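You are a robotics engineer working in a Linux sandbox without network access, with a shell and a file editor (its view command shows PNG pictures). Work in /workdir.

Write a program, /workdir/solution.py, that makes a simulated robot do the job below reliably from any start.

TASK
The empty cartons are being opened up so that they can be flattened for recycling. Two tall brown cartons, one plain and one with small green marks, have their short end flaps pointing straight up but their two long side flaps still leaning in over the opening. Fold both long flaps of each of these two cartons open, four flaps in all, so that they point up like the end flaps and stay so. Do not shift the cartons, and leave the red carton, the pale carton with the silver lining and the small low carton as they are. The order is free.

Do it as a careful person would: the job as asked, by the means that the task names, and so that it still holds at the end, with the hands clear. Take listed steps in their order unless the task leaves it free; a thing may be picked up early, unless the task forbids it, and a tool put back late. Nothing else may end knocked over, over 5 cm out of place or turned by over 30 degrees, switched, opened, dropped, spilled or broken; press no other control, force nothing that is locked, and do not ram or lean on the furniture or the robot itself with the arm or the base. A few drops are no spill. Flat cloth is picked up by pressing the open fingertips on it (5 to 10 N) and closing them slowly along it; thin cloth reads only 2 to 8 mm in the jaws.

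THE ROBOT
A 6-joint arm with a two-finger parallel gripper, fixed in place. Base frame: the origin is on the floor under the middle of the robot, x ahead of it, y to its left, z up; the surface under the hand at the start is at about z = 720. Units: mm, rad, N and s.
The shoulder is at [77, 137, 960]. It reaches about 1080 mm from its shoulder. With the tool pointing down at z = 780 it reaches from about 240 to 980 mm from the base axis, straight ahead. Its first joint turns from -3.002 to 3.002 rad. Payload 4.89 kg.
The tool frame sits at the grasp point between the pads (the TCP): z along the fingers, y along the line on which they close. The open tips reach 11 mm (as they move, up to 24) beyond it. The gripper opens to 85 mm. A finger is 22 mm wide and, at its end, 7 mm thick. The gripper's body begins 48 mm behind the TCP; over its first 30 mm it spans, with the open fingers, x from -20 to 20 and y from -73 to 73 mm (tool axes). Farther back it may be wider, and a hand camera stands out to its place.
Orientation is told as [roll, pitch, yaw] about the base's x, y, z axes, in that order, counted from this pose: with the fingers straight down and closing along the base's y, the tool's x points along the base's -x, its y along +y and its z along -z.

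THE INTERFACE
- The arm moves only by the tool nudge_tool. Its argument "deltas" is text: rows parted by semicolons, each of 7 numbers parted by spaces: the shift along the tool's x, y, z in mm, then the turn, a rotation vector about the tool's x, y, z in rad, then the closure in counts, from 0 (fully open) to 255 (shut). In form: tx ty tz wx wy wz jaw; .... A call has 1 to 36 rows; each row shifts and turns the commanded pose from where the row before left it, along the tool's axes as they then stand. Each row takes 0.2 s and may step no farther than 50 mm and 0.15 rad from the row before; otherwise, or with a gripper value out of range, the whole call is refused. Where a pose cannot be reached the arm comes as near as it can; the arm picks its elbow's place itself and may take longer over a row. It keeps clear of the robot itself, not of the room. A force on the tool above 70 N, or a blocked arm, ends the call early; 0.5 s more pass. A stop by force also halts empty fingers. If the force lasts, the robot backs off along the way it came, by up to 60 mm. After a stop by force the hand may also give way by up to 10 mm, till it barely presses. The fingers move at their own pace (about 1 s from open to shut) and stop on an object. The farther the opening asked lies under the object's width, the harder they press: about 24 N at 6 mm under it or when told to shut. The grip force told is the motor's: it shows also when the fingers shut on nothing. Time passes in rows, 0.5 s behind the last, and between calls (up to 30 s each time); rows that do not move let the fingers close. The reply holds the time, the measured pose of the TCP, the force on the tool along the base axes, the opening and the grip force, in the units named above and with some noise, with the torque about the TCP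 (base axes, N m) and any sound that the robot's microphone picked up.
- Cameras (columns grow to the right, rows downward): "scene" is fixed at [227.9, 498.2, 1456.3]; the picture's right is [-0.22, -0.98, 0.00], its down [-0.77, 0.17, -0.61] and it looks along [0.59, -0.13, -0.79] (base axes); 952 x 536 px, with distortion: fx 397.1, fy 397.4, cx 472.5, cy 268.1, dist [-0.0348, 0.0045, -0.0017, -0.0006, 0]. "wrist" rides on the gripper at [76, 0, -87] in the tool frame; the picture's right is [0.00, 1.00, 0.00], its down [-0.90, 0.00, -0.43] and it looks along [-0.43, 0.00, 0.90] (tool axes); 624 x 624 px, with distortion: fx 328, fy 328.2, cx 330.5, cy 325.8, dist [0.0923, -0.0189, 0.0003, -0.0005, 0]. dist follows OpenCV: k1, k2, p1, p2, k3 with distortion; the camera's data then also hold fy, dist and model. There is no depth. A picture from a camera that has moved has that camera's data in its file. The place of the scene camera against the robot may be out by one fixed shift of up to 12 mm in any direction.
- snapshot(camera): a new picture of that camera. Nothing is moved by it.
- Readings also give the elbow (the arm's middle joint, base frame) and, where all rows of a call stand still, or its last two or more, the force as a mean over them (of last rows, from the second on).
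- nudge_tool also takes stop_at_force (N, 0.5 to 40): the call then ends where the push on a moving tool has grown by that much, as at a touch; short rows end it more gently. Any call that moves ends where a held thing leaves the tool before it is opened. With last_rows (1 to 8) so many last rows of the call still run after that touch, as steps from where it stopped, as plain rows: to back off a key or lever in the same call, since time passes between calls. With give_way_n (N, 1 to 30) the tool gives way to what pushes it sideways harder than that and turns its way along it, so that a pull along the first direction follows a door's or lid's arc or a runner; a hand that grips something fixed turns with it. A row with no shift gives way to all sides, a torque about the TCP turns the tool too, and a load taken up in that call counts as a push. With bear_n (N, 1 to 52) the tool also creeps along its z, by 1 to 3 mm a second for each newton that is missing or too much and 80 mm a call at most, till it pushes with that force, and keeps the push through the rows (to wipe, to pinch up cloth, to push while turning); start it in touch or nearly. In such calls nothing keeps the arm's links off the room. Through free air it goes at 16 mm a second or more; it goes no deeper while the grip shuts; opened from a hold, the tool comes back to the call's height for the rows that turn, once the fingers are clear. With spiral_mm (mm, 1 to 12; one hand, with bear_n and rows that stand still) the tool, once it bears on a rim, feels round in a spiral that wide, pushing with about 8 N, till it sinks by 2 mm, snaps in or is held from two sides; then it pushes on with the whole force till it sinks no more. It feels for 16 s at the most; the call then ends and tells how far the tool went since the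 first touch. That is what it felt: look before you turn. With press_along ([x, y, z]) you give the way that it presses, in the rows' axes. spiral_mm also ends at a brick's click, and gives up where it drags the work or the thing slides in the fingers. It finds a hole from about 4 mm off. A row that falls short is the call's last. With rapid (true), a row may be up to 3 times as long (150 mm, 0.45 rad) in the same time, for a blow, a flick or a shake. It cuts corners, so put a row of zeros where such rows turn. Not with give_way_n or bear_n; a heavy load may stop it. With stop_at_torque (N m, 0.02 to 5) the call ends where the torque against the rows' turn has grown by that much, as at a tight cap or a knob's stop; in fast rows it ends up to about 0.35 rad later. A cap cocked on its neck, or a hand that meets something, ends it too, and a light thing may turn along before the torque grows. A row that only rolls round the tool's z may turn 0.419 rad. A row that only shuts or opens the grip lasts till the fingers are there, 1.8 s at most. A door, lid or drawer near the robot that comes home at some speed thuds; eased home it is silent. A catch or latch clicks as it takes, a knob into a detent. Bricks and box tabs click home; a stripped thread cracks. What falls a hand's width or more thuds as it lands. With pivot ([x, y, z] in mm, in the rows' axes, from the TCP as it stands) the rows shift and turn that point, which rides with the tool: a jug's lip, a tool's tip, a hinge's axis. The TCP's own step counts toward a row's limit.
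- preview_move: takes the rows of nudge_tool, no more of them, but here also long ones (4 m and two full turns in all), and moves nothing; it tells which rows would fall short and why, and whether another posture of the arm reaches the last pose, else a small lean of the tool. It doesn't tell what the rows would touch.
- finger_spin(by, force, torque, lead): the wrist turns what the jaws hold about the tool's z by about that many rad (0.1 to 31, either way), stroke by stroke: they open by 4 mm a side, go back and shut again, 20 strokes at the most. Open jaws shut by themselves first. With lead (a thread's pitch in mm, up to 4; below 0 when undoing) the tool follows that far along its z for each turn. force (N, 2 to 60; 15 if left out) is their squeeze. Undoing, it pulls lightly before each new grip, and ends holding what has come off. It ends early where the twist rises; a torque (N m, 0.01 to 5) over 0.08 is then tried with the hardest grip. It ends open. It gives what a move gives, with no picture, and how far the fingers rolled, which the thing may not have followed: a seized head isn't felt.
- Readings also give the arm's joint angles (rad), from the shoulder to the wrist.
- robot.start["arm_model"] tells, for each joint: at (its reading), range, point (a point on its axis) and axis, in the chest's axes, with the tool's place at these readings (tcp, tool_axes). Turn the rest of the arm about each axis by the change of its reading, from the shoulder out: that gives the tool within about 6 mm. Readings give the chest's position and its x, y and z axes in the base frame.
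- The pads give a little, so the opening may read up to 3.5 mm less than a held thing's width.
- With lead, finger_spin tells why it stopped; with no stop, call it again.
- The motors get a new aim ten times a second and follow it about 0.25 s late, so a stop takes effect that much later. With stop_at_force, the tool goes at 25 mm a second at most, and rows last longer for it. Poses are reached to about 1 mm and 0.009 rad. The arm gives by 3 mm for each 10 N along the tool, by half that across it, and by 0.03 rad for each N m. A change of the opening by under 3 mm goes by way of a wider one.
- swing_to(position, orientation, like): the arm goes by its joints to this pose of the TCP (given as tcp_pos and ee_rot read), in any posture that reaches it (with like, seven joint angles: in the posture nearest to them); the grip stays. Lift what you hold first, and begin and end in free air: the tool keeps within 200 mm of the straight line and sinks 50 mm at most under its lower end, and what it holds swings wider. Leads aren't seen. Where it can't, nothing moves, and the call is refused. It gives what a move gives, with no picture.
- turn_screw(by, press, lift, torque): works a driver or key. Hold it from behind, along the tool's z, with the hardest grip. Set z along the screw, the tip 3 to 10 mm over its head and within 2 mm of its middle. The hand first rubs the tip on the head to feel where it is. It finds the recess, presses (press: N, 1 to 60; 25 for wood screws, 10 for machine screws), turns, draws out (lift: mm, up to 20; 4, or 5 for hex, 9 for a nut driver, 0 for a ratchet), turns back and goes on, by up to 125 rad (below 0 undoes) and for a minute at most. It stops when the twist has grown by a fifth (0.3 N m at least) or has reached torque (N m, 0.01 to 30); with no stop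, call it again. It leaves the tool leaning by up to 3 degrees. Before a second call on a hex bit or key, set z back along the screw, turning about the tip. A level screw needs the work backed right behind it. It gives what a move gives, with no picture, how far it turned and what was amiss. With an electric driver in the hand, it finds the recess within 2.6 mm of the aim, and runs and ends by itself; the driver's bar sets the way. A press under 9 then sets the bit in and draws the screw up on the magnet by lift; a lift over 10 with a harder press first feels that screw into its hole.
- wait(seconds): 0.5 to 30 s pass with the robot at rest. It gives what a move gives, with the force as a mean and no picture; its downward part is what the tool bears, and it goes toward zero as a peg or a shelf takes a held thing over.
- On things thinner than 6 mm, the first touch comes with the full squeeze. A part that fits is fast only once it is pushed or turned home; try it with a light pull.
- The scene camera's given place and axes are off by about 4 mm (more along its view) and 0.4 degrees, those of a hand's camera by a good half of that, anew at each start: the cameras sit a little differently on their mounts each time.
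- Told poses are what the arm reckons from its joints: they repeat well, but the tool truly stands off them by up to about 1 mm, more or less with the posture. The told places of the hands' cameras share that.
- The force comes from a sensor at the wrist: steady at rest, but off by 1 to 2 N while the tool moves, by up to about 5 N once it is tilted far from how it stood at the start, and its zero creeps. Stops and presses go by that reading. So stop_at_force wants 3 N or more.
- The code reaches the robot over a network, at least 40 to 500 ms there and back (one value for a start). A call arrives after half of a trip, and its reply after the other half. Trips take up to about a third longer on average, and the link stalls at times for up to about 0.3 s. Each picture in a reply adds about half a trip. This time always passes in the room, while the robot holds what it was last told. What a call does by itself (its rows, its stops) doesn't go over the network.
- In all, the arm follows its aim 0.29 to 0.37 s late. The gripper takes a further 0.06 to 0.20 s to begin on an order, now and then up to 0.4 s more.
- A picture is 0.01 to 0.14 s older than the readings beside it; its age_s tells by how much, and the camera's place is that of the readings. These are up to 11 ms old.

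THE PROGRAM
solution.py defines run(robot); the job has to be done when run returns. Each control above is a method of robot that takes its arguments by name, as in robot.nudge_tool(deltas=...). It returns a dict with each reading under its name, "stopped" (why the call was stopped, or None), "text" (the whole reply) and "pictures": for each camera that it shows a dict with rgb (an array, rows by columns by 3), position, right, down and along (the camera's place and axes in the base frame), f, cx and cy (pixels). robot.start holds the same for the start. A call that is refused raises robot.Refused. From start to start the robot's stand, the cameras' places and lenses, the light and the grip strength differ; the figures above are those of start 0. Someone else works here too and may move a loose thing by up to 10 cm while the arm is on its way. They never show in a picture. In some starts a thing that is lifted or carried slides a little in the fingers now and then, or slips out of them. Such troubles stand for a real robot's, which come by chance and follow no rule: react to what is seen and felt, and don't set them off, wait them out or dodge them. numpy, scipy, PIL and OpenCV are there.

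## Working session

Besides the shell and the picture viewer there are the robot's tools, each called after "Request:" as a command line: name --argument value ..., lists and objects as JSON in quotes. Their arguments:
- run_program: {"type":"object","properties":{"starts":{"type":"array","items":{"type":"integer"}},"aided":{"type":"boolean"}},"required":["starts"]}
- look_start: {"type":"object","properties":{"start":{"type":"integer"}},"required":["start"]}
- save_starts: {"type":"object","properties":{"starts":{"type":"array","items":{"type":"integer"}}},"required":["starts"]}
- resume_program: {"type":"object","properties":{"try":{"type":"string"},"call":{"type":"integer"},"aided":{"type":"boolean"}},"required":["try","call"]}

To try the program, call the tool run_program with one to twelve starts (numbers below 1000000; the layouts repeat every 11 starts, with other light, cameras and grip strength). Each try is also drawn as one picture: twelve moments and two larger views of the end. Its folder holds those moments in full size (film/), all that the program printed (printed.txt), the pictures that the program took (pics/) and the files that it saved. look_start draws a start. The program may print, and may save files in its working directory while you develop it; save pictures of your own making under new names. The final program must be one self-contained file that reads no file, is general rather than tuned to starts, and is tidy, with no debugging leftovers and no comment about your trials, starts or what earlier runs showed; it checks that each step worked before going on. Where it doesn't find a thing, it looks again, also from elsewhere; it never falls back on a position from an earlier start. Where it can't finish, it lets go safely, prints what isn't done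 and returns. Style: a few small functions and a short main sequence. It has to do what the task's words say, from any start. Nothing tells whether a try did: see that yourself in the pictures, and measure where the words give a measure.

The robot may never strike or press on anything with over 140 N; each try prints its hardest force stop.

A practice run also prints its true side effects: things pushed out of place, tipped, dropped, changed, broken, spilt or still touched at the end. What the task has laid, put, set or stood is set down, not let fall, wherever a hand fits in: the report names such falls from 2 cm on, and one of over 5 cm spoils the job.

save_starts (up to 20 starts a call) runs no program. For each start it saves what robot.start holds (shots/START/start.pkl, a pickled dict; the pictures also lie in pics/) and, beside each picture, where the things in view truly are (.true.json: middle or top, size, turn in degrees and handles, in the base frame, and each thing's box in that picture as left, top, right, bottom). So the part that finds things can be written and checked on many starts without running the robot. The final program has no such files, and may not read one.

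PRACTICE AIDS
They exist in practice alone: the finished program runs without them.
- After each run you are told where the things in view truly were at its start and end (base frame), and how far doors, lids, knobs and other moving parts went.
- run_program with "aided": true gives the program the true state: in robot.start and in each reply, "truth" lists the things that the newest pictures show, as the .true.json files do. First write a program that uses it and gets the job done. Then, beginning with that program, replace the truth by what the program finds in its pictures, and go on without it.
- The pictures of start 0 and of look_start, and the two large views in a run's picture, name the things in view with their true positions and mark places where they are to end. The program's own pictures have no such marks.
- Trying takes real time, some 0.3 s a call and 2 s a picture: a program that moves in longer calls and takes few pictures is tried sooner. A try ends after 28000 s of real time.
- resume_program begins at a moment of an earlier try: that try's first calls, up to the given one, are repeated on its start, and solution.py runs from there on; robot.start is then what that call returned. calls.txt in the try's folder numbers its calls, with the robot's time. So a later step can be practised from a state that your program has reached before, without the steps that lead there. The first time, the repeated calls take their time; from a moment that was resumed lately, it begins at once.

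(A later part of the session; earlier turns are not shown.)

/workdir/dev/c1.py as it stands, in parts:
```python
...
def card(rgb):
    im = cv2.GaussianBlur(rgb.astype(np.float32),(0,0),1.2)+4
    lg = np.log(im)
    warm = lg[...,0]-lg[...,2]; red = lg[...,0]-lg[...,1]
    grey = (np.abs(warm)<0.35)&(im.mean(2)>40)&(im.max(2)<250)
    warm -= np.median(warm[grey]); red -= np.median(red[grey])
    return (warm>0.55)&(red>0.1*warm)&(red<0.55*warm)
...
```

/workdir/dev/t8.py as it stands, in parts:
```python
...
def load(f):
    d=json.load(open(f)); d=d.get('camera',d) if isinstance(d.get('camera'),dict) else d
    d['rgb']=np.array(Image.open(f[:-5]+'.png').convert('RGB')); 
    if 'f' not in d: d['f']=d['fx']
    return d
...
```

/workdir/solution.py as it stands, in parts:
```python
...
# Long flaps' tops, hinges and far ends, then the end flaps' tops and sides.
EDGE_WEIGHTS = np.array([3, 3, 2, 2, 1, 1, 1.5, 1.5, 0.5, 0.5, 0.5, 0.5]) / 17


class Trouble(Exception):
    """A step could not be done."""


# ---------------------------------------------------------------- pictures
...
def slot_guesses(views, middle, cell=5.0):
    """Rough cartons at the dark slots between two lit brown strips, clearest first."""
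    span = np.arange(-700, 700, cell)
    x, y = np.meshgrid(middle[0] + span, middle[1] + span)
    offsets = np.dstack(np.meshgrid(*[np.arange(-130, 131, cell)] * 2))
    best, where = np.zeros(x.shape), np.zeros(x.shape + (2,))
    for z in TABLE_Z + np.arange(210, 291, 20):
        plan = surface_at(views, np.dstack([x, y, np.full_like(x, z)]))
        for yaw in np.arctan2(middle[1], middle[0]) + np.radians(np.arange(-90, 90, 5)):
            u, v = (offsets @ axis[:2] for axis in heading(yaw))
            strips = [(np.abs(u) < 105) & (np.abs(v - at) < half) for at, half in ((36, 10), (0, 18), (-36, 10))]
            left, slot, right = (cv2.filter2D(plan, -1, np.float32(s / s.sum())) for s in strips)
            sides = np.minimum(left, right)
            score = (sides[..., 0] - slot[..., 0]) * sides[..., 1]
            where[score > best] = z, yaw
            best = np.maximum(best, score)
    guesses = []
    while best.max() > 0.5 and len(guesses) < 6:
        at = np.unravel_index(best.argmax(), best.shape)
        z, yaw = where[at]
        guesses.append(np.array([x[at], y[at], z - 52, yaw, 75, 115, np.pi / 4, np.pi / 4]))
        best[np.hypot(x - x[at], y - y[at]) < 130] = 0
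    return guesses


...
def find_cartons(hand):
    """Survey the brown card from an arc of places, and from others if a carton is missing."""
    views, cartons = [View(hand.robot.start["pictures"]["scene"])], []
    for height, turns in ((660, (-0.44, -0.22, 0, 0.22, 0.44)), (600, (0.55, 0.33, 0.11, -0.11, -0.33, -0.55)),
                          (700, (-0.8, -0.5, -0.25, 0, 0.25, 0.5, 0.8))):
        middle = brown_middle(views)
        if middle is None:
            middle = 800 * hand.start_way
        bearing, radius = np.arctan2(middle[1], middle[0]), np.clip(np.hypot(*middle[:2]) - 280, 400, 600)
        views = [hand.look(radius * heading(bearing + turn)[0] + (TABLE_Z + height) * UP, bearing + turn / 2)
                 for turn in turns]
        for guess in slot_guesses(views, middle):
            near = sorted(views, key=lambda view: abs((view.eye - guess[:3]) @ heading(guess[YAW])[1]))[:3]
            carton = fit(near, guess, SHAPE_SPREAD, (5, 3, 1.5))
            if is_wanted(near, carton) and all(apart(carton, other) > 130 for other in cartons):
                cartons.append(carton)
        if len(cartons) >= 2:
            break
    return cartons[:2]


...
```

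View /workdir/runs/010_start118/film.png

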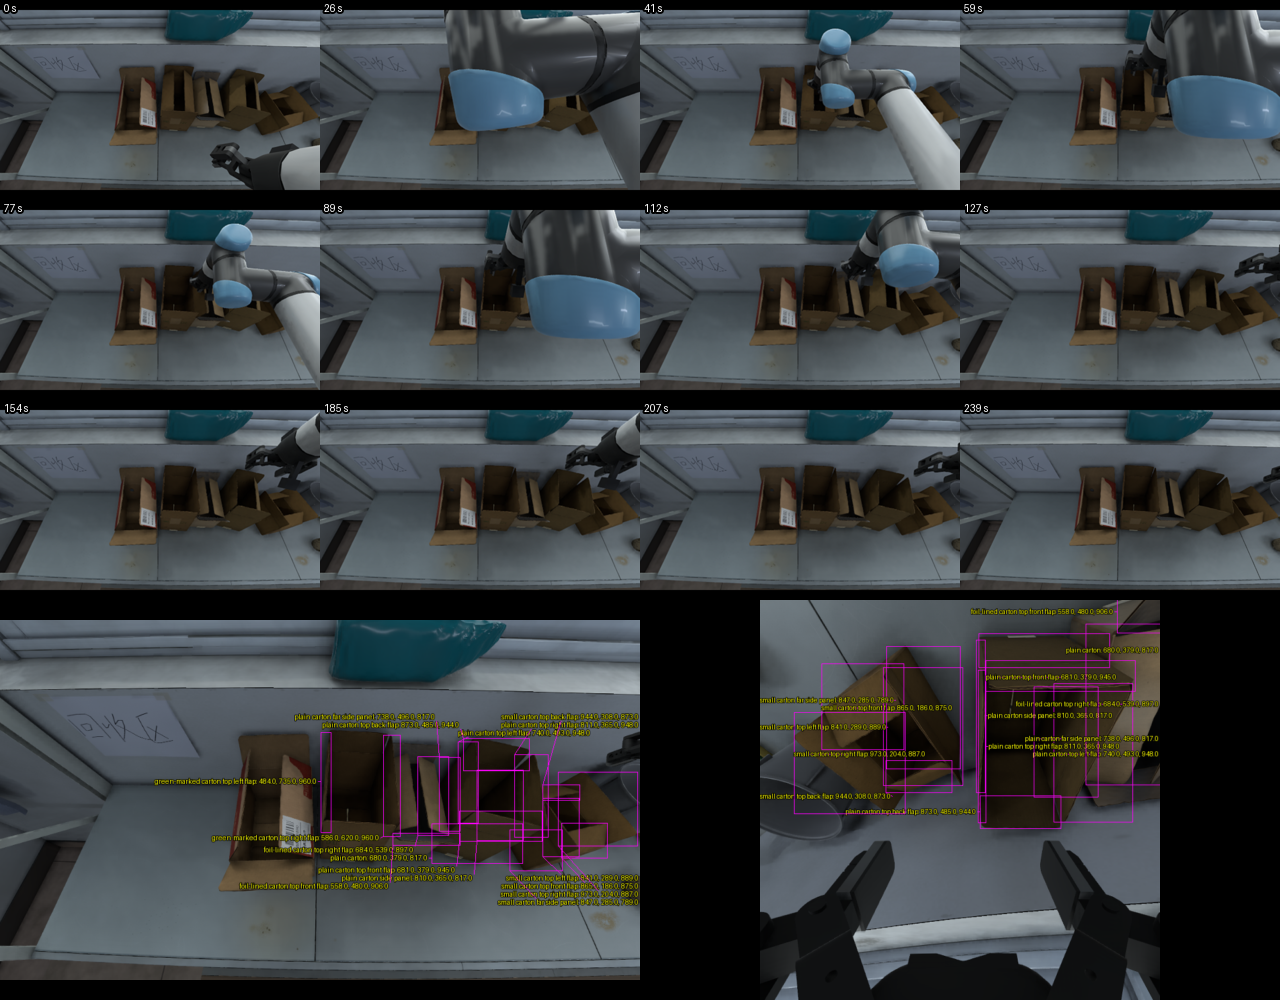

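```bash
cd /workdir && python - <<'E'
s=open('solution.py').read()
s=s.replace('''            strips = [(np.abs(u) < 105) & (np.abs(v - at) < half) for at, half in ((36, 10), (0, 18), (-36, 10))]
''','''            strips = [(np.abs(u) < 105) & (np.abs(v - at) < half) for at, half in SLOT_STRIPS]
''')
s=s.replace('''EDGE_WEIGHTS = np.array([3, 3, 2, 2, 1, 1, 1.5, 1.5, 0.5, 0.5, 0.5, 0.5]) / 17
''','''EDGE_WEIGHTS = np.array([3, 3, 2, 2, 1, 1, 1.5, 1.5, 0.5, 0.5, 0.5, 0.5]) / 17
# Offset and half width of the left flap, the slot and the right flap, seen from above.
SLOT_STRIPS = ((36, 10), (0, 18), (-36, 10))
# Each survey's camera height over the table, and its bearings from the brown card.
SURVEYS = ((660, np.linspace(-0.44, 0.44, 5)), (600, np.linspace(0.55, -0.55, 6)),
           (700, np.linspace(-0.8, 0.8, 7)))
''')
s=s.replace('''    for height, turns in ((660, (-0.44, -0.22, 0, 0.22, 0.44)), (600, (0.55, 0.33, 0.11, -0.11, -0.33, -0.55)),
                          (700, (-0.8, -0.5, -0.25, 0, 0.25, 0.5, 0.8))):
''','''    for height, turns in SURVEYS:
''')
open('solution.py','w').write(s)
E
python -c "import solution"; awk 'length>110{print FILENAME": "FNR": "length}' solution.py; sed -n 24,40p solution.py; sed -n 236,260p solution.py; cp solution.py dev/v4.py
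python - <<'E'
import json,glob
zs=set()
for f in glob.glob('/workdir/shots/*/pics/*scene.true.json'):
    d=json.load(open(f)); d=d if isinstance(d,list) else d.get('things',d)
    for t in d:
        if t['name']=='plain carton top left flap': zs.add(round(t['pivot'][2]))
print(zs)
E
```

```text
# A carton is a vector: the middle of its opening, the heading of its long sides, its
# half width and half length, and how far its two long flaps lean in from upright.
X, Y, Z, YAW, HALF_W, HALF_L, LEFT, RIGHT = range(8)
SIDES = {LEFT: 1, RIGHT: -1}
SHAPE_SPREAD = np.array([10, 10, 10, 0.04, 5, 12, 0.08, 0.08])
POSE_SPREAD = np.array([4, 4, 0, 0.02, 0, 0, 0.05, 0.05])
# Long flaps' tops, hinges and far ends, then the end flaps' tops and sides.
EDGE_WEIGHTS = np.array([3, 3, 2, 2, 1, 1, 1.5, 1.5, 0.5, 0.5, 0.5, 0.5]) / 17
# Offset and half width of the left flap, the slot and the right flap, seen from above.
SLOT_STRIPS = ((36, 10), (0, 18), (-36, 10))
# Each survey's camera height over the table, and its bearings from the brown card.
SURVEYS = ((660, np.linspace(-0.44, 0.44, 5)), (600, np.linspace(0.55, -0.55, 6)),
           (700, np.linspace(-0.8, 0.8, 7)))


class Trouble(Exception):
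    """A step could not be done."""
def apart(one, other):
    return np.linalg.norm(one[:2] - other[:2])


def find_cartons(hand):
    """Survey the brown card from an arc of places, and from others if a carton is missing."""
    views, cartons = [View(hand.robot.start["pictures"]["scene"])], []
    for height, turns in SURVEYS:
        middle = brown_middle(views)
        if middle is None:
            middle = 800 * hand.start_way
        bearing, radius = np.arctan2(middle[1], middle[0]), np.clip(np.hypot(*middle[:2]) - 280, 400, 600)
        views = [hand.look(radius * heading(bearing + turn)[0] + (TABLE_Z + height) * UP, bearing + turn / 2)
                 for turn in turns]
        for guess in slot_guesses(views, middle):
            near = sorted(views, key=lambda view: abs((view.eye - guess[:3]) @ heading(guess[YAW])[1]))[:3]
            carton = fit(near, guess, SHAPE_SPREAD, (5, 3, 1.5))
            if is_wanted(near, carton) and all(apart(carton, other) > 130 for other in cartons):
                cartons.append(carton)
        if len(cartons) >= 2:
            break
    return cartons[:2]


def measure(hand, carton):
{911}
```

Request:
run_program --starts '[301,4417,58230,77777,123456,240913,399002,512345,640001,731,888888,999983]'

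```text
start 301: the program ran to its end; ended at 156 s after 82 calls; force stops 0; side effects: none; picture: runs/011_start301/film.png
truly, at the start (base frame, mm): plain carton top left flap middle [786.0, 438.0, 937.0], turned to 45.0 degrees (shut 90.0, open 0.0); plain carton top right flap middle [833.0, 353.0, 937.0], turned to 45.0 degrees (shut 90.0, open 0.0); green-marked carton top left flap middle [536.0, 682.0, 949.0], turned to 45.0 degrees (shut 90.0, open 0.0); green-marked carton top right flap middle [603.0, 606.0, 949.0], turned to 45.0 degrees (shut 90.0, open 0.0); plain carton top front flap middle [716.0, 344.0, 945.0], turned to 1.5 degrees (shut 90.0, open 0.0); foil-lined carton top front flap middle [593.0, 444.0, 906.0], turned to -35.0 degrees (shut 90.0, open 0.0); green-marked carton top front flap middle [475.0, 561.0, 956.0], turned to -1.0 degrees (shut 90.0, open 0.0)
truly, at the end (base frame, mm): plain carton top left flap middle [774.0, 460.0, 948.0], turned to 0.6 degrees (shut 90.0, open 0.0); plain carton top right flap middle [847.0, 328.0, 948.0], turned to -3.7 degrees (shut 90.0, open 0.0); green-marked carton top left flap middle [518.0, 702.0, 960.0], turned to 0.2 degrees (shut 90.0, open 0.0); green-marked carton top right flap middle [623.0, 583.0, 960.0], turned to -4.9 degrees (shut 90.0, open 0.0); plain carton top front flap middle [716.0, 344.0, 945.0], turned to 1.1 degrees (shut 90.0, open 0.0); small carton top left flap middle [877.0, 254.0, 889.0], turned to -12.0 degrees (shut 90.0, open 0.0); plain carton top back flap middle [908.0, 450.0, 944.0], turned to -8.1 degrees (shut 90.0, open 0.0); small carton top front flap middle [900.0, 150.0, 875.0], turned to 48.0 degrees (shut 90.0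, open 0.0); small carton top back flap middle [980.0, 273.0, 873.0], turned to 52.0 degrees (shut 90.0, open 0.0); foil-lined carton top right flap middle [719.0, 503.0, 897.0], turned to 61.1 degrees (shut 90.0, open 0.0); plain carton side panel middle [846.0, 330.0, 817.0], turned to -0.0 degrees (shut 0.0, open 88.0); plain carton middle [716.0, 343.0, 817.0], turned -61.0 degrees; foil-lined carton top front flap middle [593.0, 444.0, 906.0], turned to -35.0 degrees (shut 90.0, open 0.0); small carton top right flap middle [1008.0, 168.0, 887.0], turned to -20.0 degrees (shut 90.0, open 0.0); small carton far side panel middle [883.0, 250.0, 789.0], turned to 0.0 degrees (shut 0.0, open 88.0); plain carton far side panel middle [774.0, 460.0, 817.0], turned to 0.0 degrees (shut 0.0, open 88.0)
truly, parts that move: plain carton top left flap turns from 90 (shut) to 0 (open) degrees: 45 at the start, -23.2 to 45 on the way, 0.6 at the end; plain carton top right flap turns from 90 (shut) to 0 (open) degrees: 45 at the start, -22.7 to 45.1 on the way, -3.7 at the end; green-marked carton top left flap turns from 90 (shut) to 0 (open) degrees: 45 at the start, -23.4 to 45 on the way, 0.2 at the end; green-marked carton top right flap turns from 90 (shut) to 0 (open) degrees: 45 at the start, -23.2 to 45.1 on the way, -4.9 at the end; plain carton top front flap turns from 90 (shut) to 0 (open) degrees: 1.5 at the start, 1.1 to 1.5 on the way, 1.1 at the end; foil-lined carton top front flap turns from 90 (shut) to 0 (open) degrees: -35 at the start, -35 to -35 on the way, -35 at the end; green-marked carton top front flap turns from 90 (shut) to 0 (open) degrees: -1 at the start, -1 to -1 on the way, -1 at the end; red carton top right flap turns from 90 (shut) to 0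 (open) degrees: 50.2 at the start, 50.2 to 50.2 on the way, 50.2 at the end
All four long flaps stand upright.

start 4417: the program ran to its end; ended at 277 s after 118 calls; force stops 0; side effects: none; picture: runs/011_start4417/film.png
truly, at the start (base frame, mm): plain carton top left flap middle [715.0, 438.0, 937.0], turned to 45.0 degrees (shut 90.0, open 0.0); plain carton top right flap middle [762.0, 353.0, 937.0], turned to 45.0 degrees (shut 90.0, open 0.0); green-marked carton top left flap middle [465.0, 682.0, 949.0], turned to 45.0 degrees (shut 90.0, open 0.0); green-marked carton top right flap middle [532.0, 606.0, 949.0], turned to 45.0 degrees (shut 90.0, open 0.0); plain carton top front flap middle [646.0, 344.0, 945.0], turned to 1.5 degrees (shut 90.0, open 0.0); foil-lined carton top front flap middle [522.0, 445.0, 906.0], turned to -35.0 degrees (shut 90.0, open 0.0)
truly, at the end (base frame, mm): plain carton top left flap middle [703.0, 459.0, 948.0], turned to 2.7 degrees (shut 90.0, open 0.0); plain carton top right flap middle [776.0, 329.0, 948.0], turned to -2.2 degrees (shut 90.0, open 0.0); green-marked carton top left flap middle [447.0, 702.0, 960.0], turned to 1.9 degrees (shut 90.0, open 0.0); green-marked carton top right flap middle [551.0, 584.0, 960.0], turned to -2.9 degrees (shut 90.0, open 0.0); plain carton top front flap middle [645.0, 344.0, 945.0], turned to 1.1 degrees (shut 90.0, open 0.0); small carton top left flap middle [806.0, 254.0, 889.0], turned to -12.0 degrees (shut 90.0, open 0.0); plain carton top back flap middle [837.0, 450.0, 944.0], turned to -8.3 degrees (shut 90.0, open 0.0); small carton top front flap middle [830.0, 151.0, 875.0], turned to 48.0 degrees (shut 90.0, open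 0.0); small carton top back flap middle [909.0, 273.0, 873.0], turned to 52.0 degrees (shut 90.0, open 0.0); plain carton side panel middle [775.0, 330.0, 817.0], turned to -0.0 degrees (shut 0.0, open 88.0); foil-lined carton top right flap middle [649.0, 504.0, 897.0], turned to 61.1 degrees (shut 90.0, open 0.0); plain carton middle [645.0, 343.0, 817.0], turned -61.0 degrees; foil-lined carton top front flap middle [522.0, 445.0, 906.0], turned to -35.0 degrees (shut 90.0, open 0.0); small carton top right flap middle [937.0, 169.0, 887.0], turned to -20.0 degrees (shut 90.0, open 0.0); small carton far side panel middle [812.0, 250.0, 789.0], turned to 0.0 degrees (shut 0.0, open 88.0); plain carton far side panel middle [703.0, 461.0, 817.0], turned to 0.0 degrees (shut 0.0, open 88.0)
truly, parts that move: plain carton top left flap turns from 90 (shut) to 0 (open) degrees: 45 at the start, -26.2 to 45 on the way, 2.7 at the end; plain carton top right flap turns from 90 (shut) to 0 (open) degrees: 45 at the start, -25.6 to 45.1 on the way, -2.2 at the end; green-marked carton top left flap turns from 90 (shut) to 0 (open) degrees: 45 at the start, -18.6 to 45.2 on the way, 1.9 at the end; green-marked carton top right flap turns from 90 (shut) to 0 (open) degrees: 45 at the start, -26.1 to 45 on the way, -2.9 at the end; plain carton top front flap turns from 90 (shut) to 0 (open) degrees: 1.5 at the start, 1.1 to 1.5 on the way, 1.1 at the end; foil-lined carton top front flap turns from 90 (shut) to 0 (open) degrees: -35 at the start, -35 to -35 on the way, -35 at the end; green-marked carton top front flap turns from 90 (shut) to 0 (open) degrees: -1 at the start, -1 to -1 on the way, -1 at the end; red carton top right flap turns from 90 (shut) to 0 (open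) degrees: 50.2 at the start, 50.2 to 50.2 on the way, 50.2 at the end
All four long flaps stand upright.

start 58230: the program ran to its end; ended at 229 s after 106 calls; force stops 0; side effects: none; picture: runs/011_start58230/film.png
truly, at the start (base frame, mm): plain carton top left flap middle [786.0, 438.0, 937.0], turned to 45.0 degrees (shut 90.0, open 0.0); plain carton top right flap middle [833.0, 353.0, 937.0], turned to 45.0 degrees (shut 90.0, open 0.0); green-marked carton top left flap middle [535.0, 682.0, 949.0], turned to 45.0 degrees (shut 90.0, open 0.0); green-marked carton top right flap middle [603.0, 606.0, 949.0], turned to 45.0 degrees (shut 90.0, open 0.0); green-marked carton top front flap middle [475.0, 561.0, 956.0], turned to -1.0 degrees (shut 90.0, open 0.0); foil-lined carton top front flap middle [593.0, 445.0, 906.0], turned to -35.0 degrees (shut 90.0, open 0.0); red carton top front flap middle [278.0, 632.0, 920.0], turned to -52.1 degrees (shut 90.0, open 0.0); green-marked carton middle [475.0, 562.0, 822.0], turned -48.0 degrees; red carton top right flap middle [437.0, 718.0, 925.0], turned to 50.2 degrees (shut 90.0, open 0.0); foil-lined carton top left flap middle [663.0, 567.0, 903.0], turned to 50.0 degrees (shut 90.0, open 0.0); plain carton top front flap middle [716.0, 344.0, 945.0], turned to 1.5 degrees (shut 90.0, open 0.0); foil-lined carton middle [608.0, 458.0, 801.0], turned -48.0 degrees; red carton middle [304.0, 660.0, 808.0], turned -42.0 degrees; foil-lined carton top right flap middle [719.0, 504.0, 897.0], turned to 61.1 degrees (shut 90.0, open 0.0); green-marked carton side panel middle [621.0, 586.0, 822.0], turned to -0.0 degrees (shut 0.0, open 88.0); red carton side panel middle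 [464.0, 693.0, 808.0], turned to -0.0 degrees (shut 0.0, open 88.0)
truly, at the end (base frame, mm): plain carton top left flap middle [774.0, 459.0, 948.0], turned to 3.7 degrees (shut 90.0, open 0.0); plain carton top right flap middle [846.0, 330.0, 948.0], turned to -0.7 degrees (shut 90.0, open 0.0); green-marked carton top left flap middle [517.0, 703.0, 960.0], turned to 0.4 degrees (shut 90.0, open 0.0); green-marked carton top right flap middle [621.0, 585.0, 960.0], turned to -1.1 degrees (shut 90.0, open 0.0); plain carton top front flap middle [716.0, 344.0, 945.0], turned to 1.2 degrees (shut 90.0, open 0.0); small carton top left flap middle [877.0, 254.0, 889.0], turned to -12.0 degrees (shut 90.0, open 0.0); plain carton top back flap middle [908.0, 450.0, 944.0], turned to -8.2 degrees (shut 90.0, open 0.0); small carton top front flap middle [900.0, 151.0, 875.0], turned to 48.0 degrees (shut 90.0, open 0.0); small carton top back flap middle [980.0, 273.0, 873.0], turned to 52.0 degrees (shut 90.0, open 0.0); foil-lined carton top right flap middle [719.0, 504.0, 897.0], turned to 61.1 degrees (shut 90.0, open 0.0); plain carton side panel middle [846.0, 330.0, 817.0], turned to -0.0 degrees (shut 0.0, open 88.0); plain carton middle [715.0, 343.0, 817.0], turned -61.0 degrees; foil-lined carton top front flap middle [593.0, 445.0, 906.0], turned to -35.0 degrees (shut 90.0, open 0.0); small carton top right flap middle [1008.0, 169.0, 887.0], turned to -20.0 degrees (shut 90.0, open 0.0); small carton far side panel middle [882.0, 250.0, 789.0], turned to 0.0 degrees (shut 0.0, open 88.0); plain carton far side panel middle [773.0, 461.0, 817.0], turned to 0.0 degrees (shut 0.0, open 88.0)
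truly, parts that move: plain carton top left flap turns from 90 (shut) to 0 (open) degrees: 45 at the start, -25 to 45 on the way, 3.7 at the end; plain carton top right flap turns from 90 (shut) to 0 (open) degrees: 45 at the start, -24.6 to 45.1 on the way, -0.7 at the end; green-marked carton top left flap turns from 90 (shut) to 0 (open) degrees: 45 at the start, -19.4 to 45.1 on the way, 0.4 at the end; green-marked carton top right flap turns from 90 (shut) to 0 (open) degrees: 45 at the start, -24.6 to 45 on the way, -1.1 at the end; green-marked carton top front flap turns from 90 (shut) to 0 (open) degrees: -1 at the start, -1 to -1 on the way, -1 at the end; foil-lined carton top front flap turns from 90 (shut) to 0 (open) degrees: -35 at the start, -35 to -35 on the way, -35 at the end; red carton top front flap turns from 90 (shut) to 0 (open) degrees: -52.1 at the start, -52.1 to -52.1 on the way, -52.1 at the end; red carton top right flap turns from 90 (shut) to 0 (open) degrees: 50.2 at the start, 50.2 to 50.2 on the way, 50.2 at the end
All four long flaps stand upright.

start 77777: the program ran to its end; ended at 166 s after 82 calls; force stops 0; side effects: none; picture: runs/011_start77777/film.png
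truly, at the start (base frame, mm): plain carton top left flap middle [786.0, 438.0, 937.0], turned to 45.0 degrees (shut 90.0, open 0.0); plain carton top right flap middle [833.0, 353.0, 937.0], turned to 45.0 degrees (shut 90.0, open 0.0); green-marked carton top left flap middle [536.0, 682.0, 949.0], turned to 45.0 degrees (shut 90.0, open 0.0); green-marked carton top right flap middle [603.0, 606.0, 949.0], turned to 45.0 degrees (shut 90.0, open 0.0); red carton top front flap middle [278.0, 632.0, 920.0], turned to -52.1 degrees (shut 90.0, open 0.0); green-marked carton top front flap middle [475.0, 561.0, 956.0], turned to -1.0 degrees (shut 90.0, open 0.0); red carton top right flap middle [437.0, 718.0, 925.0], turned to 50.2 degrees (shut 90.0, open 0.0); red carton top left flap middle [338.0, 808.0, 937.0], turned to 27.0 degrees (shut 90.0, open 0.0); red carton middle [304.0, 660.0, 808.0], turned -42.0 degrees; green-marked carton middle [476.0, 561.0, 822.0], turned -48.0 degrees
truly, at the end (base frame, mm): plain carton top left flap middle [774.0, 459.0, 948.0], turned to 2.5 degrees (shut 90.0, open 0.0); plain carton top right flap middle [847.0, 328.0, 948.0], turned to -3.0 degrees (shut 90.0, open 0.0); green-marked carton top left flap middle [519.0, 701.0, 960.0], turned to 2.2 degrees (shut 90.0, open 0.0); green-marked carton top right flap middle [622.0, 584.0, 960.0], turned to -3.4 degrees (shut 90.0, open 0.0); plain carton top front flap middle [716.0, 344.0, 945.0], turned to 1.1 degrees (shut 90.0, open 0.0); small carton top left flap middle [877.0, 254.0, 889.0], turned to -12.0 degrees (shut 90.0, open 0.0); plain carton top back flap middle [908.0, 450.0, 944.0], turned to -8.1 degrees (shut 90.0, open 0.0); small carton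 top front flap middle [900.0, 150.0, 875.0], turned to 48.0 degrees (shut 90.0, open 0.0); small carton top back flap middle [980.0, 273.0, 873.0], turned to 52.0 degrees (shut 90.0, open 0.0); foil-lined carton top right flap middle [719.0, 503.0, 897.0], turned to 61.1 degrees (shut 90.0, open 0.0); plain carton side panel middle [846.0, 330.0, 817.0], turned to -0.0 degrees (shut 0.0, open 88.0); plain carton middle [716.0, 343.0, 817.0], turned -61.0 degrees; foil-lined carton top front flap middle [593.0, 444.0, 906.0], turned to -35.0 degrees (shut 90.0, open 0.0); small carton top right flap middle [1008.0, 168.0, 887.0], turned to -20.0 degrees (shut 90.0, open 0.0); small carton far side panel middle [883.0, 250.0, 789.0], turned to 0.0 degrees (shut 0.0, open 88.0); plain carton far side panel middle [774.0, 460.0, 817.0], turned to 0.0 degrees (shut 0.0, open 88.0)
truly, parts that move: plain carton top left flap turns from 90 (shut) to 0 (open) degrees: 45 at the start, -21.9 to 45 on the way, 2.5 at the end; plain carton top right flap turns from 90 (shut) to 0 (open) degrees: 45 at the start, -21.7 to 45.1 on the way, -3 at the end; green-marked carton top left flap turns from 90 (shut) to 0 (open) degrees: 45 at the start, -22.5 to 45 on the way, 2.2 at the end; green-marked carton top right flap turns from 90 (shut) to 0 (open) degrees: 45 at the start, -22.2 to 45.1 on the way, -3.4 at the end; red carton top front flap turns from 90 (shut) to 0 (open) degrees: -52.1 at the start, -52.1 to -52.1 on the way, -52.1 at the end; green-marked carton top front flap turns from 90 (shut) to 0 (open) degrees: -1 at the start, -1 to -1 on the way, -1 at the end; red carton top right flap turns from 90 (shut) to 0 (open) degrees: 50.2 at the start, 50.2 to 50.2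 on the way, 50.2 at the end; red carton top left flap turns from 90 (shut) to 0 (open) degrees: 27 at the start, 27 to 27 on the way, 27 at the end
All four long flaps stand upright.

start 123456: the program ran to its end; ended at 193 s after 94 calls; force stops 0; side effects: none; picture: runs/011_start123456/film.png
truly, at the start (base frame, mm): plain carton top left flap middle [715.0, 438.0, 937.0], turned to 45.0 degrees (shut 90.0, open 0.0); plain carton top right flap middle [762.0, 353.0, 937.0], turned to 45.0 degrees (shut 90.0, open 0.0); green-marked carton top left flap middle [465.0, 682.0, 949.0], turned to 45.0 degrees (shut 90.0, open 0.0); green-marked carton top right flap middle [532.0, 606.0, 949.0], turned to 45.0 degrees (shut 90.0, open 0.0); red carton top front flap middle [208.0, 632.0, 920.0], turned to -52.1 degrees (shut 90.0, open 0.0); green-marked carton top front flap middle [404.0, 561.0, 956.0], turned to -1.0 degrees (shut 90.0, open 0.0); red carton top right flap middle [366.0, 718.0, 925.0], turned to 50.2 degrees (shut 90.0, open 0.0); red carton top left flap middle [267.0, 808.0, 937.0], turned to 27.0 degrees (shut 90.0, open 0.0); red carton middle [233.0, 660.0, 808.0], turned -42.0 degrees; green-marked carton middle [405.0, 561.0, 822.0], turned -48.0 degrees; foil-lined carton top front flap middle [522.0, 444.0, 906.0], turned to -35.0 degrees (shut 90.0, open 0.0); red carton side panel middle [394.0, 693.0, 808.0], turned to -0.0 degrees (shut 0.0, open 88.0); green-marked carton far side panel middle [447.0, 703.0, 822.0], turned to 0.0 degrees (shut 0.0, open 88.0)
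truly, at the end (base frame, mm): plain carton top left flap middle [703.0, 460.0, 948.0], turned to 0.6 degrees (shut 90.0, open 0.0); plain carton top right flap middle [777.0, 327.0, 948.0], turned to -4.8 degrees (shut 90.0, open 0.0); green-marked carton top left flap middle [447.0, 702.0, 960.0], turned to 0.6 degrees (shut 90.0, open 0.0); green-marked carton top right flap middle [550.0, 586.0, 960.0], turned to 0.1 degrees (shut 90.0, open 0.0); green-marked carton top front flap middle [404.0, 561.0, 956.0], turned to -1.0 degrees (shut 90.0, open 0.0); foil-lined carton top front flap middle [522.0, 444.0, 906.0], turned to -35.0 degrees (shut 90.0, open 0.0); teal mailing bag middle [694.0, 731.0, 1169.0]; foil-lined carton top left flap middle [592.0, 566.0, 903.0], turned to 50.0 degrees (shut 90.0, open 0.0); green-marked carton top back flap middle [593.0, 727.0, 956.0], turned to -1.0 degrees (shut 90.0, open 0.0); foil-lined carton top right flap middle [649.0, 503.0, 897.0], turned to 61.1 degrees (shut 90.0, open 0.0); plain carton top front flap middle [646.0, 344.0, 945.0], turned to 1.1 degrees (shut 90.0, open 0.0); red carton top right flap middle [366.0, 718.0, 925.0], turned to 50.2 degrees (shut 90.0, open 0.0); foil-lined carton top back flap middle [711.0, 613.0, 912.0], turned to -9.0 degrees (shut 90.0, open 0.0); green-marked carton side panel middle [550.0, 586.0, 822.0], turned to -0.0 degrees (shut 0.0, open 88.0); green-marked carton middle [405.0, 561.0, 822.0], turned -48.0 degrees; foil-lined carton middle [537.0, 458.0, 801.0], turned -48.0 degrees
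truly, parts that move: plain carton top left flap turns from 90 (shut) to 0 (open) degrees: 45 at the start, -23.5 to 45 on the way, 0.6 at the end; plain carton top right flap turns from 90 (shut) to 0 (open) degrees: 45 at the start, -23.6 to 45.1 on the way, -4.8 at the end; green-marked carton top left flap turns from 90 (shut) to 0 (open) degrees: 45 at the start, -23.7 to 45.1 on the way, 0.6 at the end; green-marked carton top right flap turns from 90 (shut) to 0 (open) degrees: 45 at the start, -24 to 45 on the way, 0.1 at the end; red carton top front flap turns from 90 (shut) to 0 (open) degrees: -52.1 at the start, -52.1 to -52.1 on the way, -52.1 at the end; green-marked carton top front flap turns from 90 (shut) to 0 (open) degrees: -1 at the start, -1 to -1 on the way, -1 at the end; red carton top right flap turns from 90 (shut) to 0 (open) degrees: 50.2 at the start, 50.2 to 50.2 on the way, 50.2 at the end; red carton top left flap turns from 90 (shut) to 0 (open) degrees: 27 at the start, 27 to 27 on the way, 27 at the end
All four long flaps stand upright.

start 240913: the program ran to its end; ended at 194 s after 94 calls; force stops 0; side effects: none; picture: runs/011_start240913/film.png
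truly, at the start (base frame, mm): plain carton top left flap middle [751.0, 473.0, 937.0], turned to 45.0 degrees (shut 90.0, open 0.0); plain carton top right flap middle [798.0, 388.0, 937.0], turned to 45.0 degrees (shut 90.0, open 0.0); green-marked carton top left flap middle [500.0, 718.0, 949.0], turned to 45.0 degrees (shut 90.0, open 0.0); green-marked carton top right flap middle [567.0, 641.0, 949.0], turned to 45.0 degrees (shut 90.0, open 0.0); plain carton top front flap middle [681.0, 379.0, 945.0], turned to 1.5 degrees (shut 90.0, open 0.0); small carton top front flap middle [865.0, 186.0, 875.0], turned to 48.0 degrees (shut 90.0, open 0.0); small carton top left flap middle [841.0, 289.0, 889.0], turned to -12.0 degrees (shut 90.0, open 0.0)
truly, at the end (base frame, mm): plain carton top left flap middle [738.0, 497.0, 948.0], turned to -2.0 degrees (shut 90.0, open 0.0); plain carton top right flap middle [810.0, 367.0, 948.0], turned to 1.9 degrees (shut 90.0, open 0.0); green-marked carton top left flap middle [481.0, 739.0, 960.0], turned to -2.1 degrees (shut 90.0, open 0.0); green-marked carton top right flap middle [585.0, 622.0, 960.0], turned to 1.3 degrees (shut 90.0, open 0.0); plain carton top front flap middle [681.0, 379.0, 945.0], turned to 1.2 degrees (shut 90.0, open 0.0); small carton top left flap middle [841.0, 289.0, 889.0], turned to -12.0 degrees (shut 90.0, open 0.0); plain carton top back flap middle [873.0, 485.0, 944.0], turned to -8.2 degrees (shut 90.0, open 0.0); small carton top front flap middle [865.0, 186.0, 875.0], turned to 48.0 degrees (shut 90.0, open 0.0); small carton top back flap middle [944.0, 308.0, 873.0], turned to 52.0 degrees (shut 90.0, open 0.0); foil-lined carton top right flap middle [684.0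, 539.0, 897.0], turned to 61.1 degrees (shut 90.0, open 0.0); plain carton side panel middle [810.0, 365.0, 817.0], turned to -0.0 degrees (shut 0.0, open 88.0); plain carton middle [680.0, 379.0, 817.0], turned -61.0 degrees; foil-lined carton top front flap middle [558.0, 480.0, 906.0], turned to -35.0 degrees (shut 90.0, open 0.0); small carton top right flap middle [973.0, 204.0, 887.0], turned to -20.0 degrees (shut 90.0, open 0.0); small carton far side panel middle [847.0, 285.0, 789.0], turned to 0.0 degrees (shut 0.0, open 88.0); plain carton far side panel middle [738.0, 496.0, 817.0], turned to 0.0 degrees (shut 0.0, open 88.0)
truly, parts that move: plain carton top left flap turns from 90 (shut) to 0 (open) degrees: 45 at the start, -21.2 to 45 on the way, -2 at the end; plain carton top right flap turns from 90 (shut) to 0 (open) degrees: 45 at the start, -22.4 to 45.1 on the way, 1.9 at the end; green-marked carton top left flap turns from 90 (shut) to 0 (open) degrees: 45 at the start, -21.4 to 45.1 on the way, -2.1 at the end; green-marked carton top right flap turns from 90 (shut) to 0 (open) degrees: 45 at the start, -22.5 to 45 on the way, 1.3 at the end; plain carton top front flap turns from 90 (shut) to 0 (open) degrees: 1.5 at the start, 1.1 to 1.5 on the way, 1.2 at the end; small carton top front flap turns from 90 (shut) to 0 (open) degrees: 48 at the start, 48 to 48 on the way, 48 at the end; small carton top left flap turns from 90 (shut) to 0 (open) degrees: -12 at the start, -12 to -12 on the way, -12 at the end; foil-lined carton top front flap turns from 90 (shut) to 0 (open) degrees: -35 at the start, -35 to -35 on the way, -35 at the end
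All four long flaps stand upright.

start 399002: the program ran to its end; ended at 154 s after 82 calls; force stops 0; side effects: none; picture: runs/011_start399002/film.png
truly, at the start (base frame, mm): plain carton top left flap middle [786.0, 438.0, 937.0], turned to 45.0 degrees (shut 90.0, open 0.0); plain carton top right flap middle [833.0, 353.0, 937.0], turned to 45.0 degrees (shut 90.0, open 0.0); green-marked carton top left flap middle [536.0, 682.0, 949.0], turned to 45.0 degrees (shut 90.0, open 0.0); green-marked carton top right flap middle [603.0, 606.0, 949.0], turned to 45.0 degrees (shut 90.0, open 0.0); red carton top front flap middle [278.0, 632.0, 920.0], turned to -52.1 degrees (shut 90.0, open 0.0); green-marked carton top front flap middle [475.0, 561.0, 956.0], turned to -1.0 degrees (shut 90.0, open 0.0)
truly, at the end (base frame, mm): plain carton top left flap middle [774.0, 460.0, 948.0], turned to 0.0 degrees (shut 90.0, open 0.0); plain carton top right flap middle [847.0, 328.0, 948.0], turned to -3.4 degrees (shut 90.0, open 0.0); green-marked carton top left flap middle [517.0, 703.0, 960.0], turned to -1.7 degrees (shut 90.0, open 0.0); green-marked carton top right flap middle [623.0, 583.0, 960.0], turned to -5.1 degrees (shut 90.0, open 0.0); plain carton top front flap middle [716.0, 344.0, 945.0], turned to 1.2 degrees (shut 90.0, open 0.0); small carton top left flap middle [877.0, 254.0, 889.0], turned to -12.0 degrees (shut 90.0, open 0.0); plain carton top back flap middle [908.0, 450.0, 944.0], turned to -8.1 degrees (shut 90.0, open 0.0); small carton top front flap middle [900.0, 150.0, 875.0], turned to 48.0 degrees (shut 90.0, open 0.0); small carton top back flap middle [980.0, 273.0, 873.0], turned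 to 52.0 degrees (shut 90.0, open 0.0); foil-lined carton top right flap middle [719.0, 503.0, 897.0], turned to 61.1 degrees (shut 90.0, open 0.0); plain carton side panel middle [846.0, 330.0, 817.0], turned to -0.0 degrees (shut 0.0, open 88.0); plain carton middle [716.0, 343.0, 817.0], turned -61.0 degrees; foil-lined carton top front flap middle [593.0, 444.0, 906.0], turned to -35.0 degrees (shut 90.0, open 0.0); small carton top right flap middle [1008.0, 168.0, 887.0], turned to -20.0 degrees (shut 90.0, open 0.0); small carton far side panel middle [883.0, 250.0, 789.0], turned to 0.0 degrees (shut 0.0, open 88.0); plain carton far side panel middle [774.0, 460.0, 817.0], turned to 0.0 degrees (shut 0.0, open 88.0)
truly, parts that move: plain carton top left flap turns from 90 (shut) to 0 (open) degrees: 45 at the start, -23.2 to 45 on the way, 0 at the end; plain carton top right flap turns from 90 (shut) to 0 (open) degrees: 45 at the start, -22.5 to 45.1 on the way, -3.4 at the end; green-marked carton top left flap turns from 90 (shut) to 0 (open) degrees: 45 at the start, -25.5 to 45 on the way, -1.7 at the end; green-marked carton top right flap turns from 90 (shut) to 0 (open) degrees: 45 at the start, -23.5 to 45.1 on the way, -5.1 at the end; red carton top front flap turns from 90 (shut) to 0 (open) degrees: -52.1 at the start, -52.1 to -52.1 on the way, -52.1 at the end; green-marked carton top front flap turns from 90 (shut) to 0 (open) degrees: -1 at the start, -1 to -1 on the way, -1 at the end; plain carton top front flap turns from 90 (shut) to 0 (open) degrees: 1.5 at the start, 1.1 to 1.5 on the way, 1.2 at the end; foil-lined carton top front flap turns from 90 (shut) to 0 (open) degrees: -35 at the start, -35 to -35 on the way, -35 at the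 end
All four long flaps stand upright.

start 512345: the program ran to its end; ended at 208 s after 106 calls; force stops 0; side effects: none; picture: runs/011_start512345/film.png
truly, at the start (base frame, mm): plain carton top left flap middle [715.0, 438.0, 937.0], turned to 45.0 degrees (shut 90.0, open 0.0); plain carton top right flap middle [762.0, 353.0, 937.0], turned to 45.0 degrees (shut 90.0, open 0.0); green-marked carton top left flap middle [465.0, 682.0, 949.0], turned to 45.0 degrees (shut 90.0, open 0.0); green-marked carton top right flap middle [532.0, 606.0, 949.0], turned to 45.0 degrees (shut 90.0, open 0.0); small carton top front flap middle [830.0, 151.0, 875.0], turned to 48.0 degrees (shut 90.0, open 0.0); small carton middle [816.0, 129.0, 789.0], turned -33.0 degrees; small carton top left flap middle [806.0, 254.0, 889.0], turned to -12.0 degrees (shut 90.0, open 0.0); plain carton top front flap middle [646.0, 344.0, 945.0], turned to 1.5 degrees (shut 90.0, open 0.0)
truly, at the end (base frame, mm): plain carton top left flap middle [704.0, 458.0, 948.0], turned to 4.4 degrees (shut 90.0, open 0.0); plain carton top right flap middle [775.0, 330.0, 948.0], turned to -1.4 degrees (shut 90.0, open 0.0); green-marked carton top left flap middle [448.0, 701.0, 960.0], turned to 3.0 degrees (shut 90.0, open 0.0); green-marked carton top right flap middle [551.0, 585.0, 960.0], turned to -2.2 degrees (shut 90.0, open 0.0); green-marked carton top front flap middle [404.0, 561.0, 956.0], turned to -1.0 degrees (shut 90.0, open 0.0); foil-lined carton top front flap middle [522.0, 445.0, 906.0], turned to -35.0 degrees (shut 90.0, open 0.0); teal mailing bag middle [694.0, 732.0, 1169.0]; foil-lined carton top left flap middle [592.0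, 567.0, 903.0], turned to 50.0 degrees (shut 90.0, open 0.0); green-marked carton top back flap middle [592.0, 728.0, 956.0], turned to -1.0 degrees (shut 90.0, open 0.0); foil-lined carton top right flap middle [649.0, 504.0, 897.0], turned to 61.1 degrees (shut 90.0, open 0.0); plain carton top front flap middle [645.0, 344.0, 945.0], turned to 1.1 degrees (shut 90.0, open 0.0); red carton top right flap middle [366.0, 718.0, 925.0], turned to 50.2 degrees (shut 90.0, open 0.0); foil-lined carton top back flap middle [710.0, 613.0, 912.0], turned to -9.0 degrees (shut 90.0, open 0.0); green-marked carton side panel middle [550.0, 586.0, 822.0], turned to -0.0 degrees (shut 0.0, open 88.0); green-marked carton middle [405.0, 562.0, 822.0], turned -48.0 degrees; foil-lined carton middle [537.0, 458.0, 801.0], turned -48.0 degrees
truly, parts that move: plain carton top left flap turns from 90 (shut) to 0 (open) degrees: 45 at the start, -20.8 to 45 on the way, 4.4 at the end; plain carton top right flap turns from 90 (shut) to 0 (open) degrees: 45 at the start, -26.6 to 45.1 on the way, -1.4 at the end; green-marked carton top left flap turns from 90 (shut) to 0 (open) degrees: 45 at the start, -22.6 to 45 on the way, 3 at the end; green-marked carton top right flap turns from 90 (shut) to 0 (open) degrees: 45 at the start, -27.9 to 45.1 on the way, -2.2 at the end; small carton top front flap turns from 90 (shut) to 0 (open) degrees: 48 at the start, 48 to 48 on the way, 48 at the end; small carton top left flap turns from 90 (shut) to 0 (open) degrees: -12 at the start, -12 to -12 on the way, -12 at the end; plain carton top front flap turns from 90 (shut) to 0 (open) degrees: 1.5 at the start, 1.1 to 1.5 on the way, 1.1 at the end; green-marked carton top front flap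 turns from 90 (shut) to 0 (open) degrees: -1 at the start, -1 to -1 on the way, -1 at the end
All four long flaps stand upright.

start 640001: the program ran to its end; ended at 168 s after 82 calls; force stops 0; side effects: none; picture: runs/011_start640001/film.png
truly, at the start (base frame, mm): plain carton top left flap middle [786.0, 438.0, 937.0], turned to 45.0 degrees (shut 90.0, open 0.0); plain carton top right flap middle [833.0, 353.0, 937.0], turned to 45.0 degrees (shut 90.0, open 0.0); green-marked carton top left flap middle [536.0, 682.0, 949.0], turned to 45.0 degrees (shut 90.0, open 0.0); green-marked carton top right flap middle [603.0, 606.0, 949.0], turned to 45.0 degrees (shut 90.0, open 0.0); plain carton top front flap middle [716.0, 344.0, 945.0], turned to 1.5 degrees (shut 90.0, open 0.0); foil-lined carton top front flap middle [593.0, 444.0, 906.0], turned to -35.0 degrees (shut 90.0, open 0.0)
truly, at the end (base frame, mm): plain carton top left flap middle [774.0, 459.0, 948.0], turned to 2.3 degrees (shut 90.0, open 0.0); plain carton top right flap middle [847.0, 328.0, 948.0], turned to -2.9 degrees (shut 90.0, open 0.0); green-marked carton top left flap middle [518.0, 702.0, 960.0], turned to 1.3 degrees (shut 90.0, open 0.0); green-marked carton top right flap middle [622.0, 585.0, 960.0], turned to -2.2 degrees (shut 90.0, open 0.0); plain carton top front flap middle [716.0, 343.0, 945.0], turned to 1.1 degrees (shut 90.0, open 0.0); small carton top left flap middle [877.0, 254.0, 889.0], turned to -12.0 degrees (shut 90.0, open 0.0); plain carton top back flap middle [908.0, 450.0, 944.0], turned to -8.1 degrees (shut 90.0, open 0.0); small carton top front flap middle [900.0, 150.0, 875.0], turned to 48.0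 degrees (shut 90.0, open 0.0); small carton top back flap middle [980.0, 273.0, 873.0], turned to 52.0 degrees (shut 90.0, open 0.0); foil-lined carton top right flap middle [719.0, 503.0, 897.0], turned to 61.1 degrees (shut 90.0, open 0.0); plain carton side panel middle [846.0, 330.0, 817.0], turned to -0.0 degrees (shut 0.0, open 88.0); plain carton middle [716.0, 343.0, 817.0], turned -61.0 degrees; foil-lined carton top front flap middle [593.0, 444.0, 906.0], turned to -35.0 degrees (shut 90.0, open 0.0); small carton top right flap middle [1008.0, 168.0, 887.0], turned to -20.0 degrees (shut 90.0, open 0.0); small carton far side panel middle [883.0, 250.0, 789.0], turned to 0.0 degrees (shut 0.0, open 88.0); plain carton far side panel middle [774.0, 460.0, 817.0], turned to 0.0 degrees (shut 0.0, open 88.0)
truly, parts that move: plain carton top left flap turns from 90 (shut) to 0 (open) degrees: 45 at the start, -22.4 to 45 on the way, 2.3 at the end; plain carton top right flap turns from 90 (shut) to 0 (open) degrees: 45 at the start, -21.9 to 45.1 on the way, -2.9 at the end; green-marked carton top left flap turns from 90 (shut) to 0 (open) degrees: 45 at the start, -23.1 to 45 on the way, 1.3 at the end; green-marked carton top right flap turns from 90 (shut) to 0 (open) degrees: 45 at the start, -20.9 to 45.1 on the way, -2.2 at the end; plain carton top front flap turns from 90 (shut) to 0 (open) degrees: 1.5 at the start, 1.1 to 1.5 on the way, 1.1 at the end; foil-lined carton top front flap turns from 90 (shut) to 0 (open) degrees: -35 at the start, -35 to -35 on the way, -35 at the end; green-marked carton top front flap turns from 90 (shut) to 0 (open) degrees: -1 at the start, -1 to -1 on the way, -1 at the end; red carton top right flap turns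 from 90 (shut) to 0 (open) degrees: 50.2 at the start, 50.2 to 50.2 on the way, 50.2 at the end
All four long flaps stand upright.

start 731: the program ran to its end; ended at 158 s after 82 calls; force stops 0; side effects: none; picture: runs/011_start731/film.png
truly, at the start (base frame, mm): plain carton top left flap middle [751.0, 473.0, 937.0], turned to 45.0 degrees (shut 90.0, open 0.0); plain carton top right flap middle [798.0, 388.0, 937.0], turned to 45.0 degrees (shut 90.0, open 0.0); green-marked carton top left flap middle [500.0, 718.0, 949.0], turned to 45.0 degrees (shut 90.0, open 0.0); green-marked carton top right flap middle [567.0, 641.0, 949.0], turned to 45.0 degrees (shut 90.0, open 0.0); foil-lined carton top front flap middle [558.0, 480.0, 906.0], turned to -35.0 degrees (shut 90.0, open 0.0); plain carton top front flap middle [681.0, 379.0, 945.0], turned to 1.5 degrees (shut 90.0, open 0.0); green-marked carton top front flap middle [440.0, 596.0, 956.0], turned to -1.0 degrees (shut 90.0, open 0.0)
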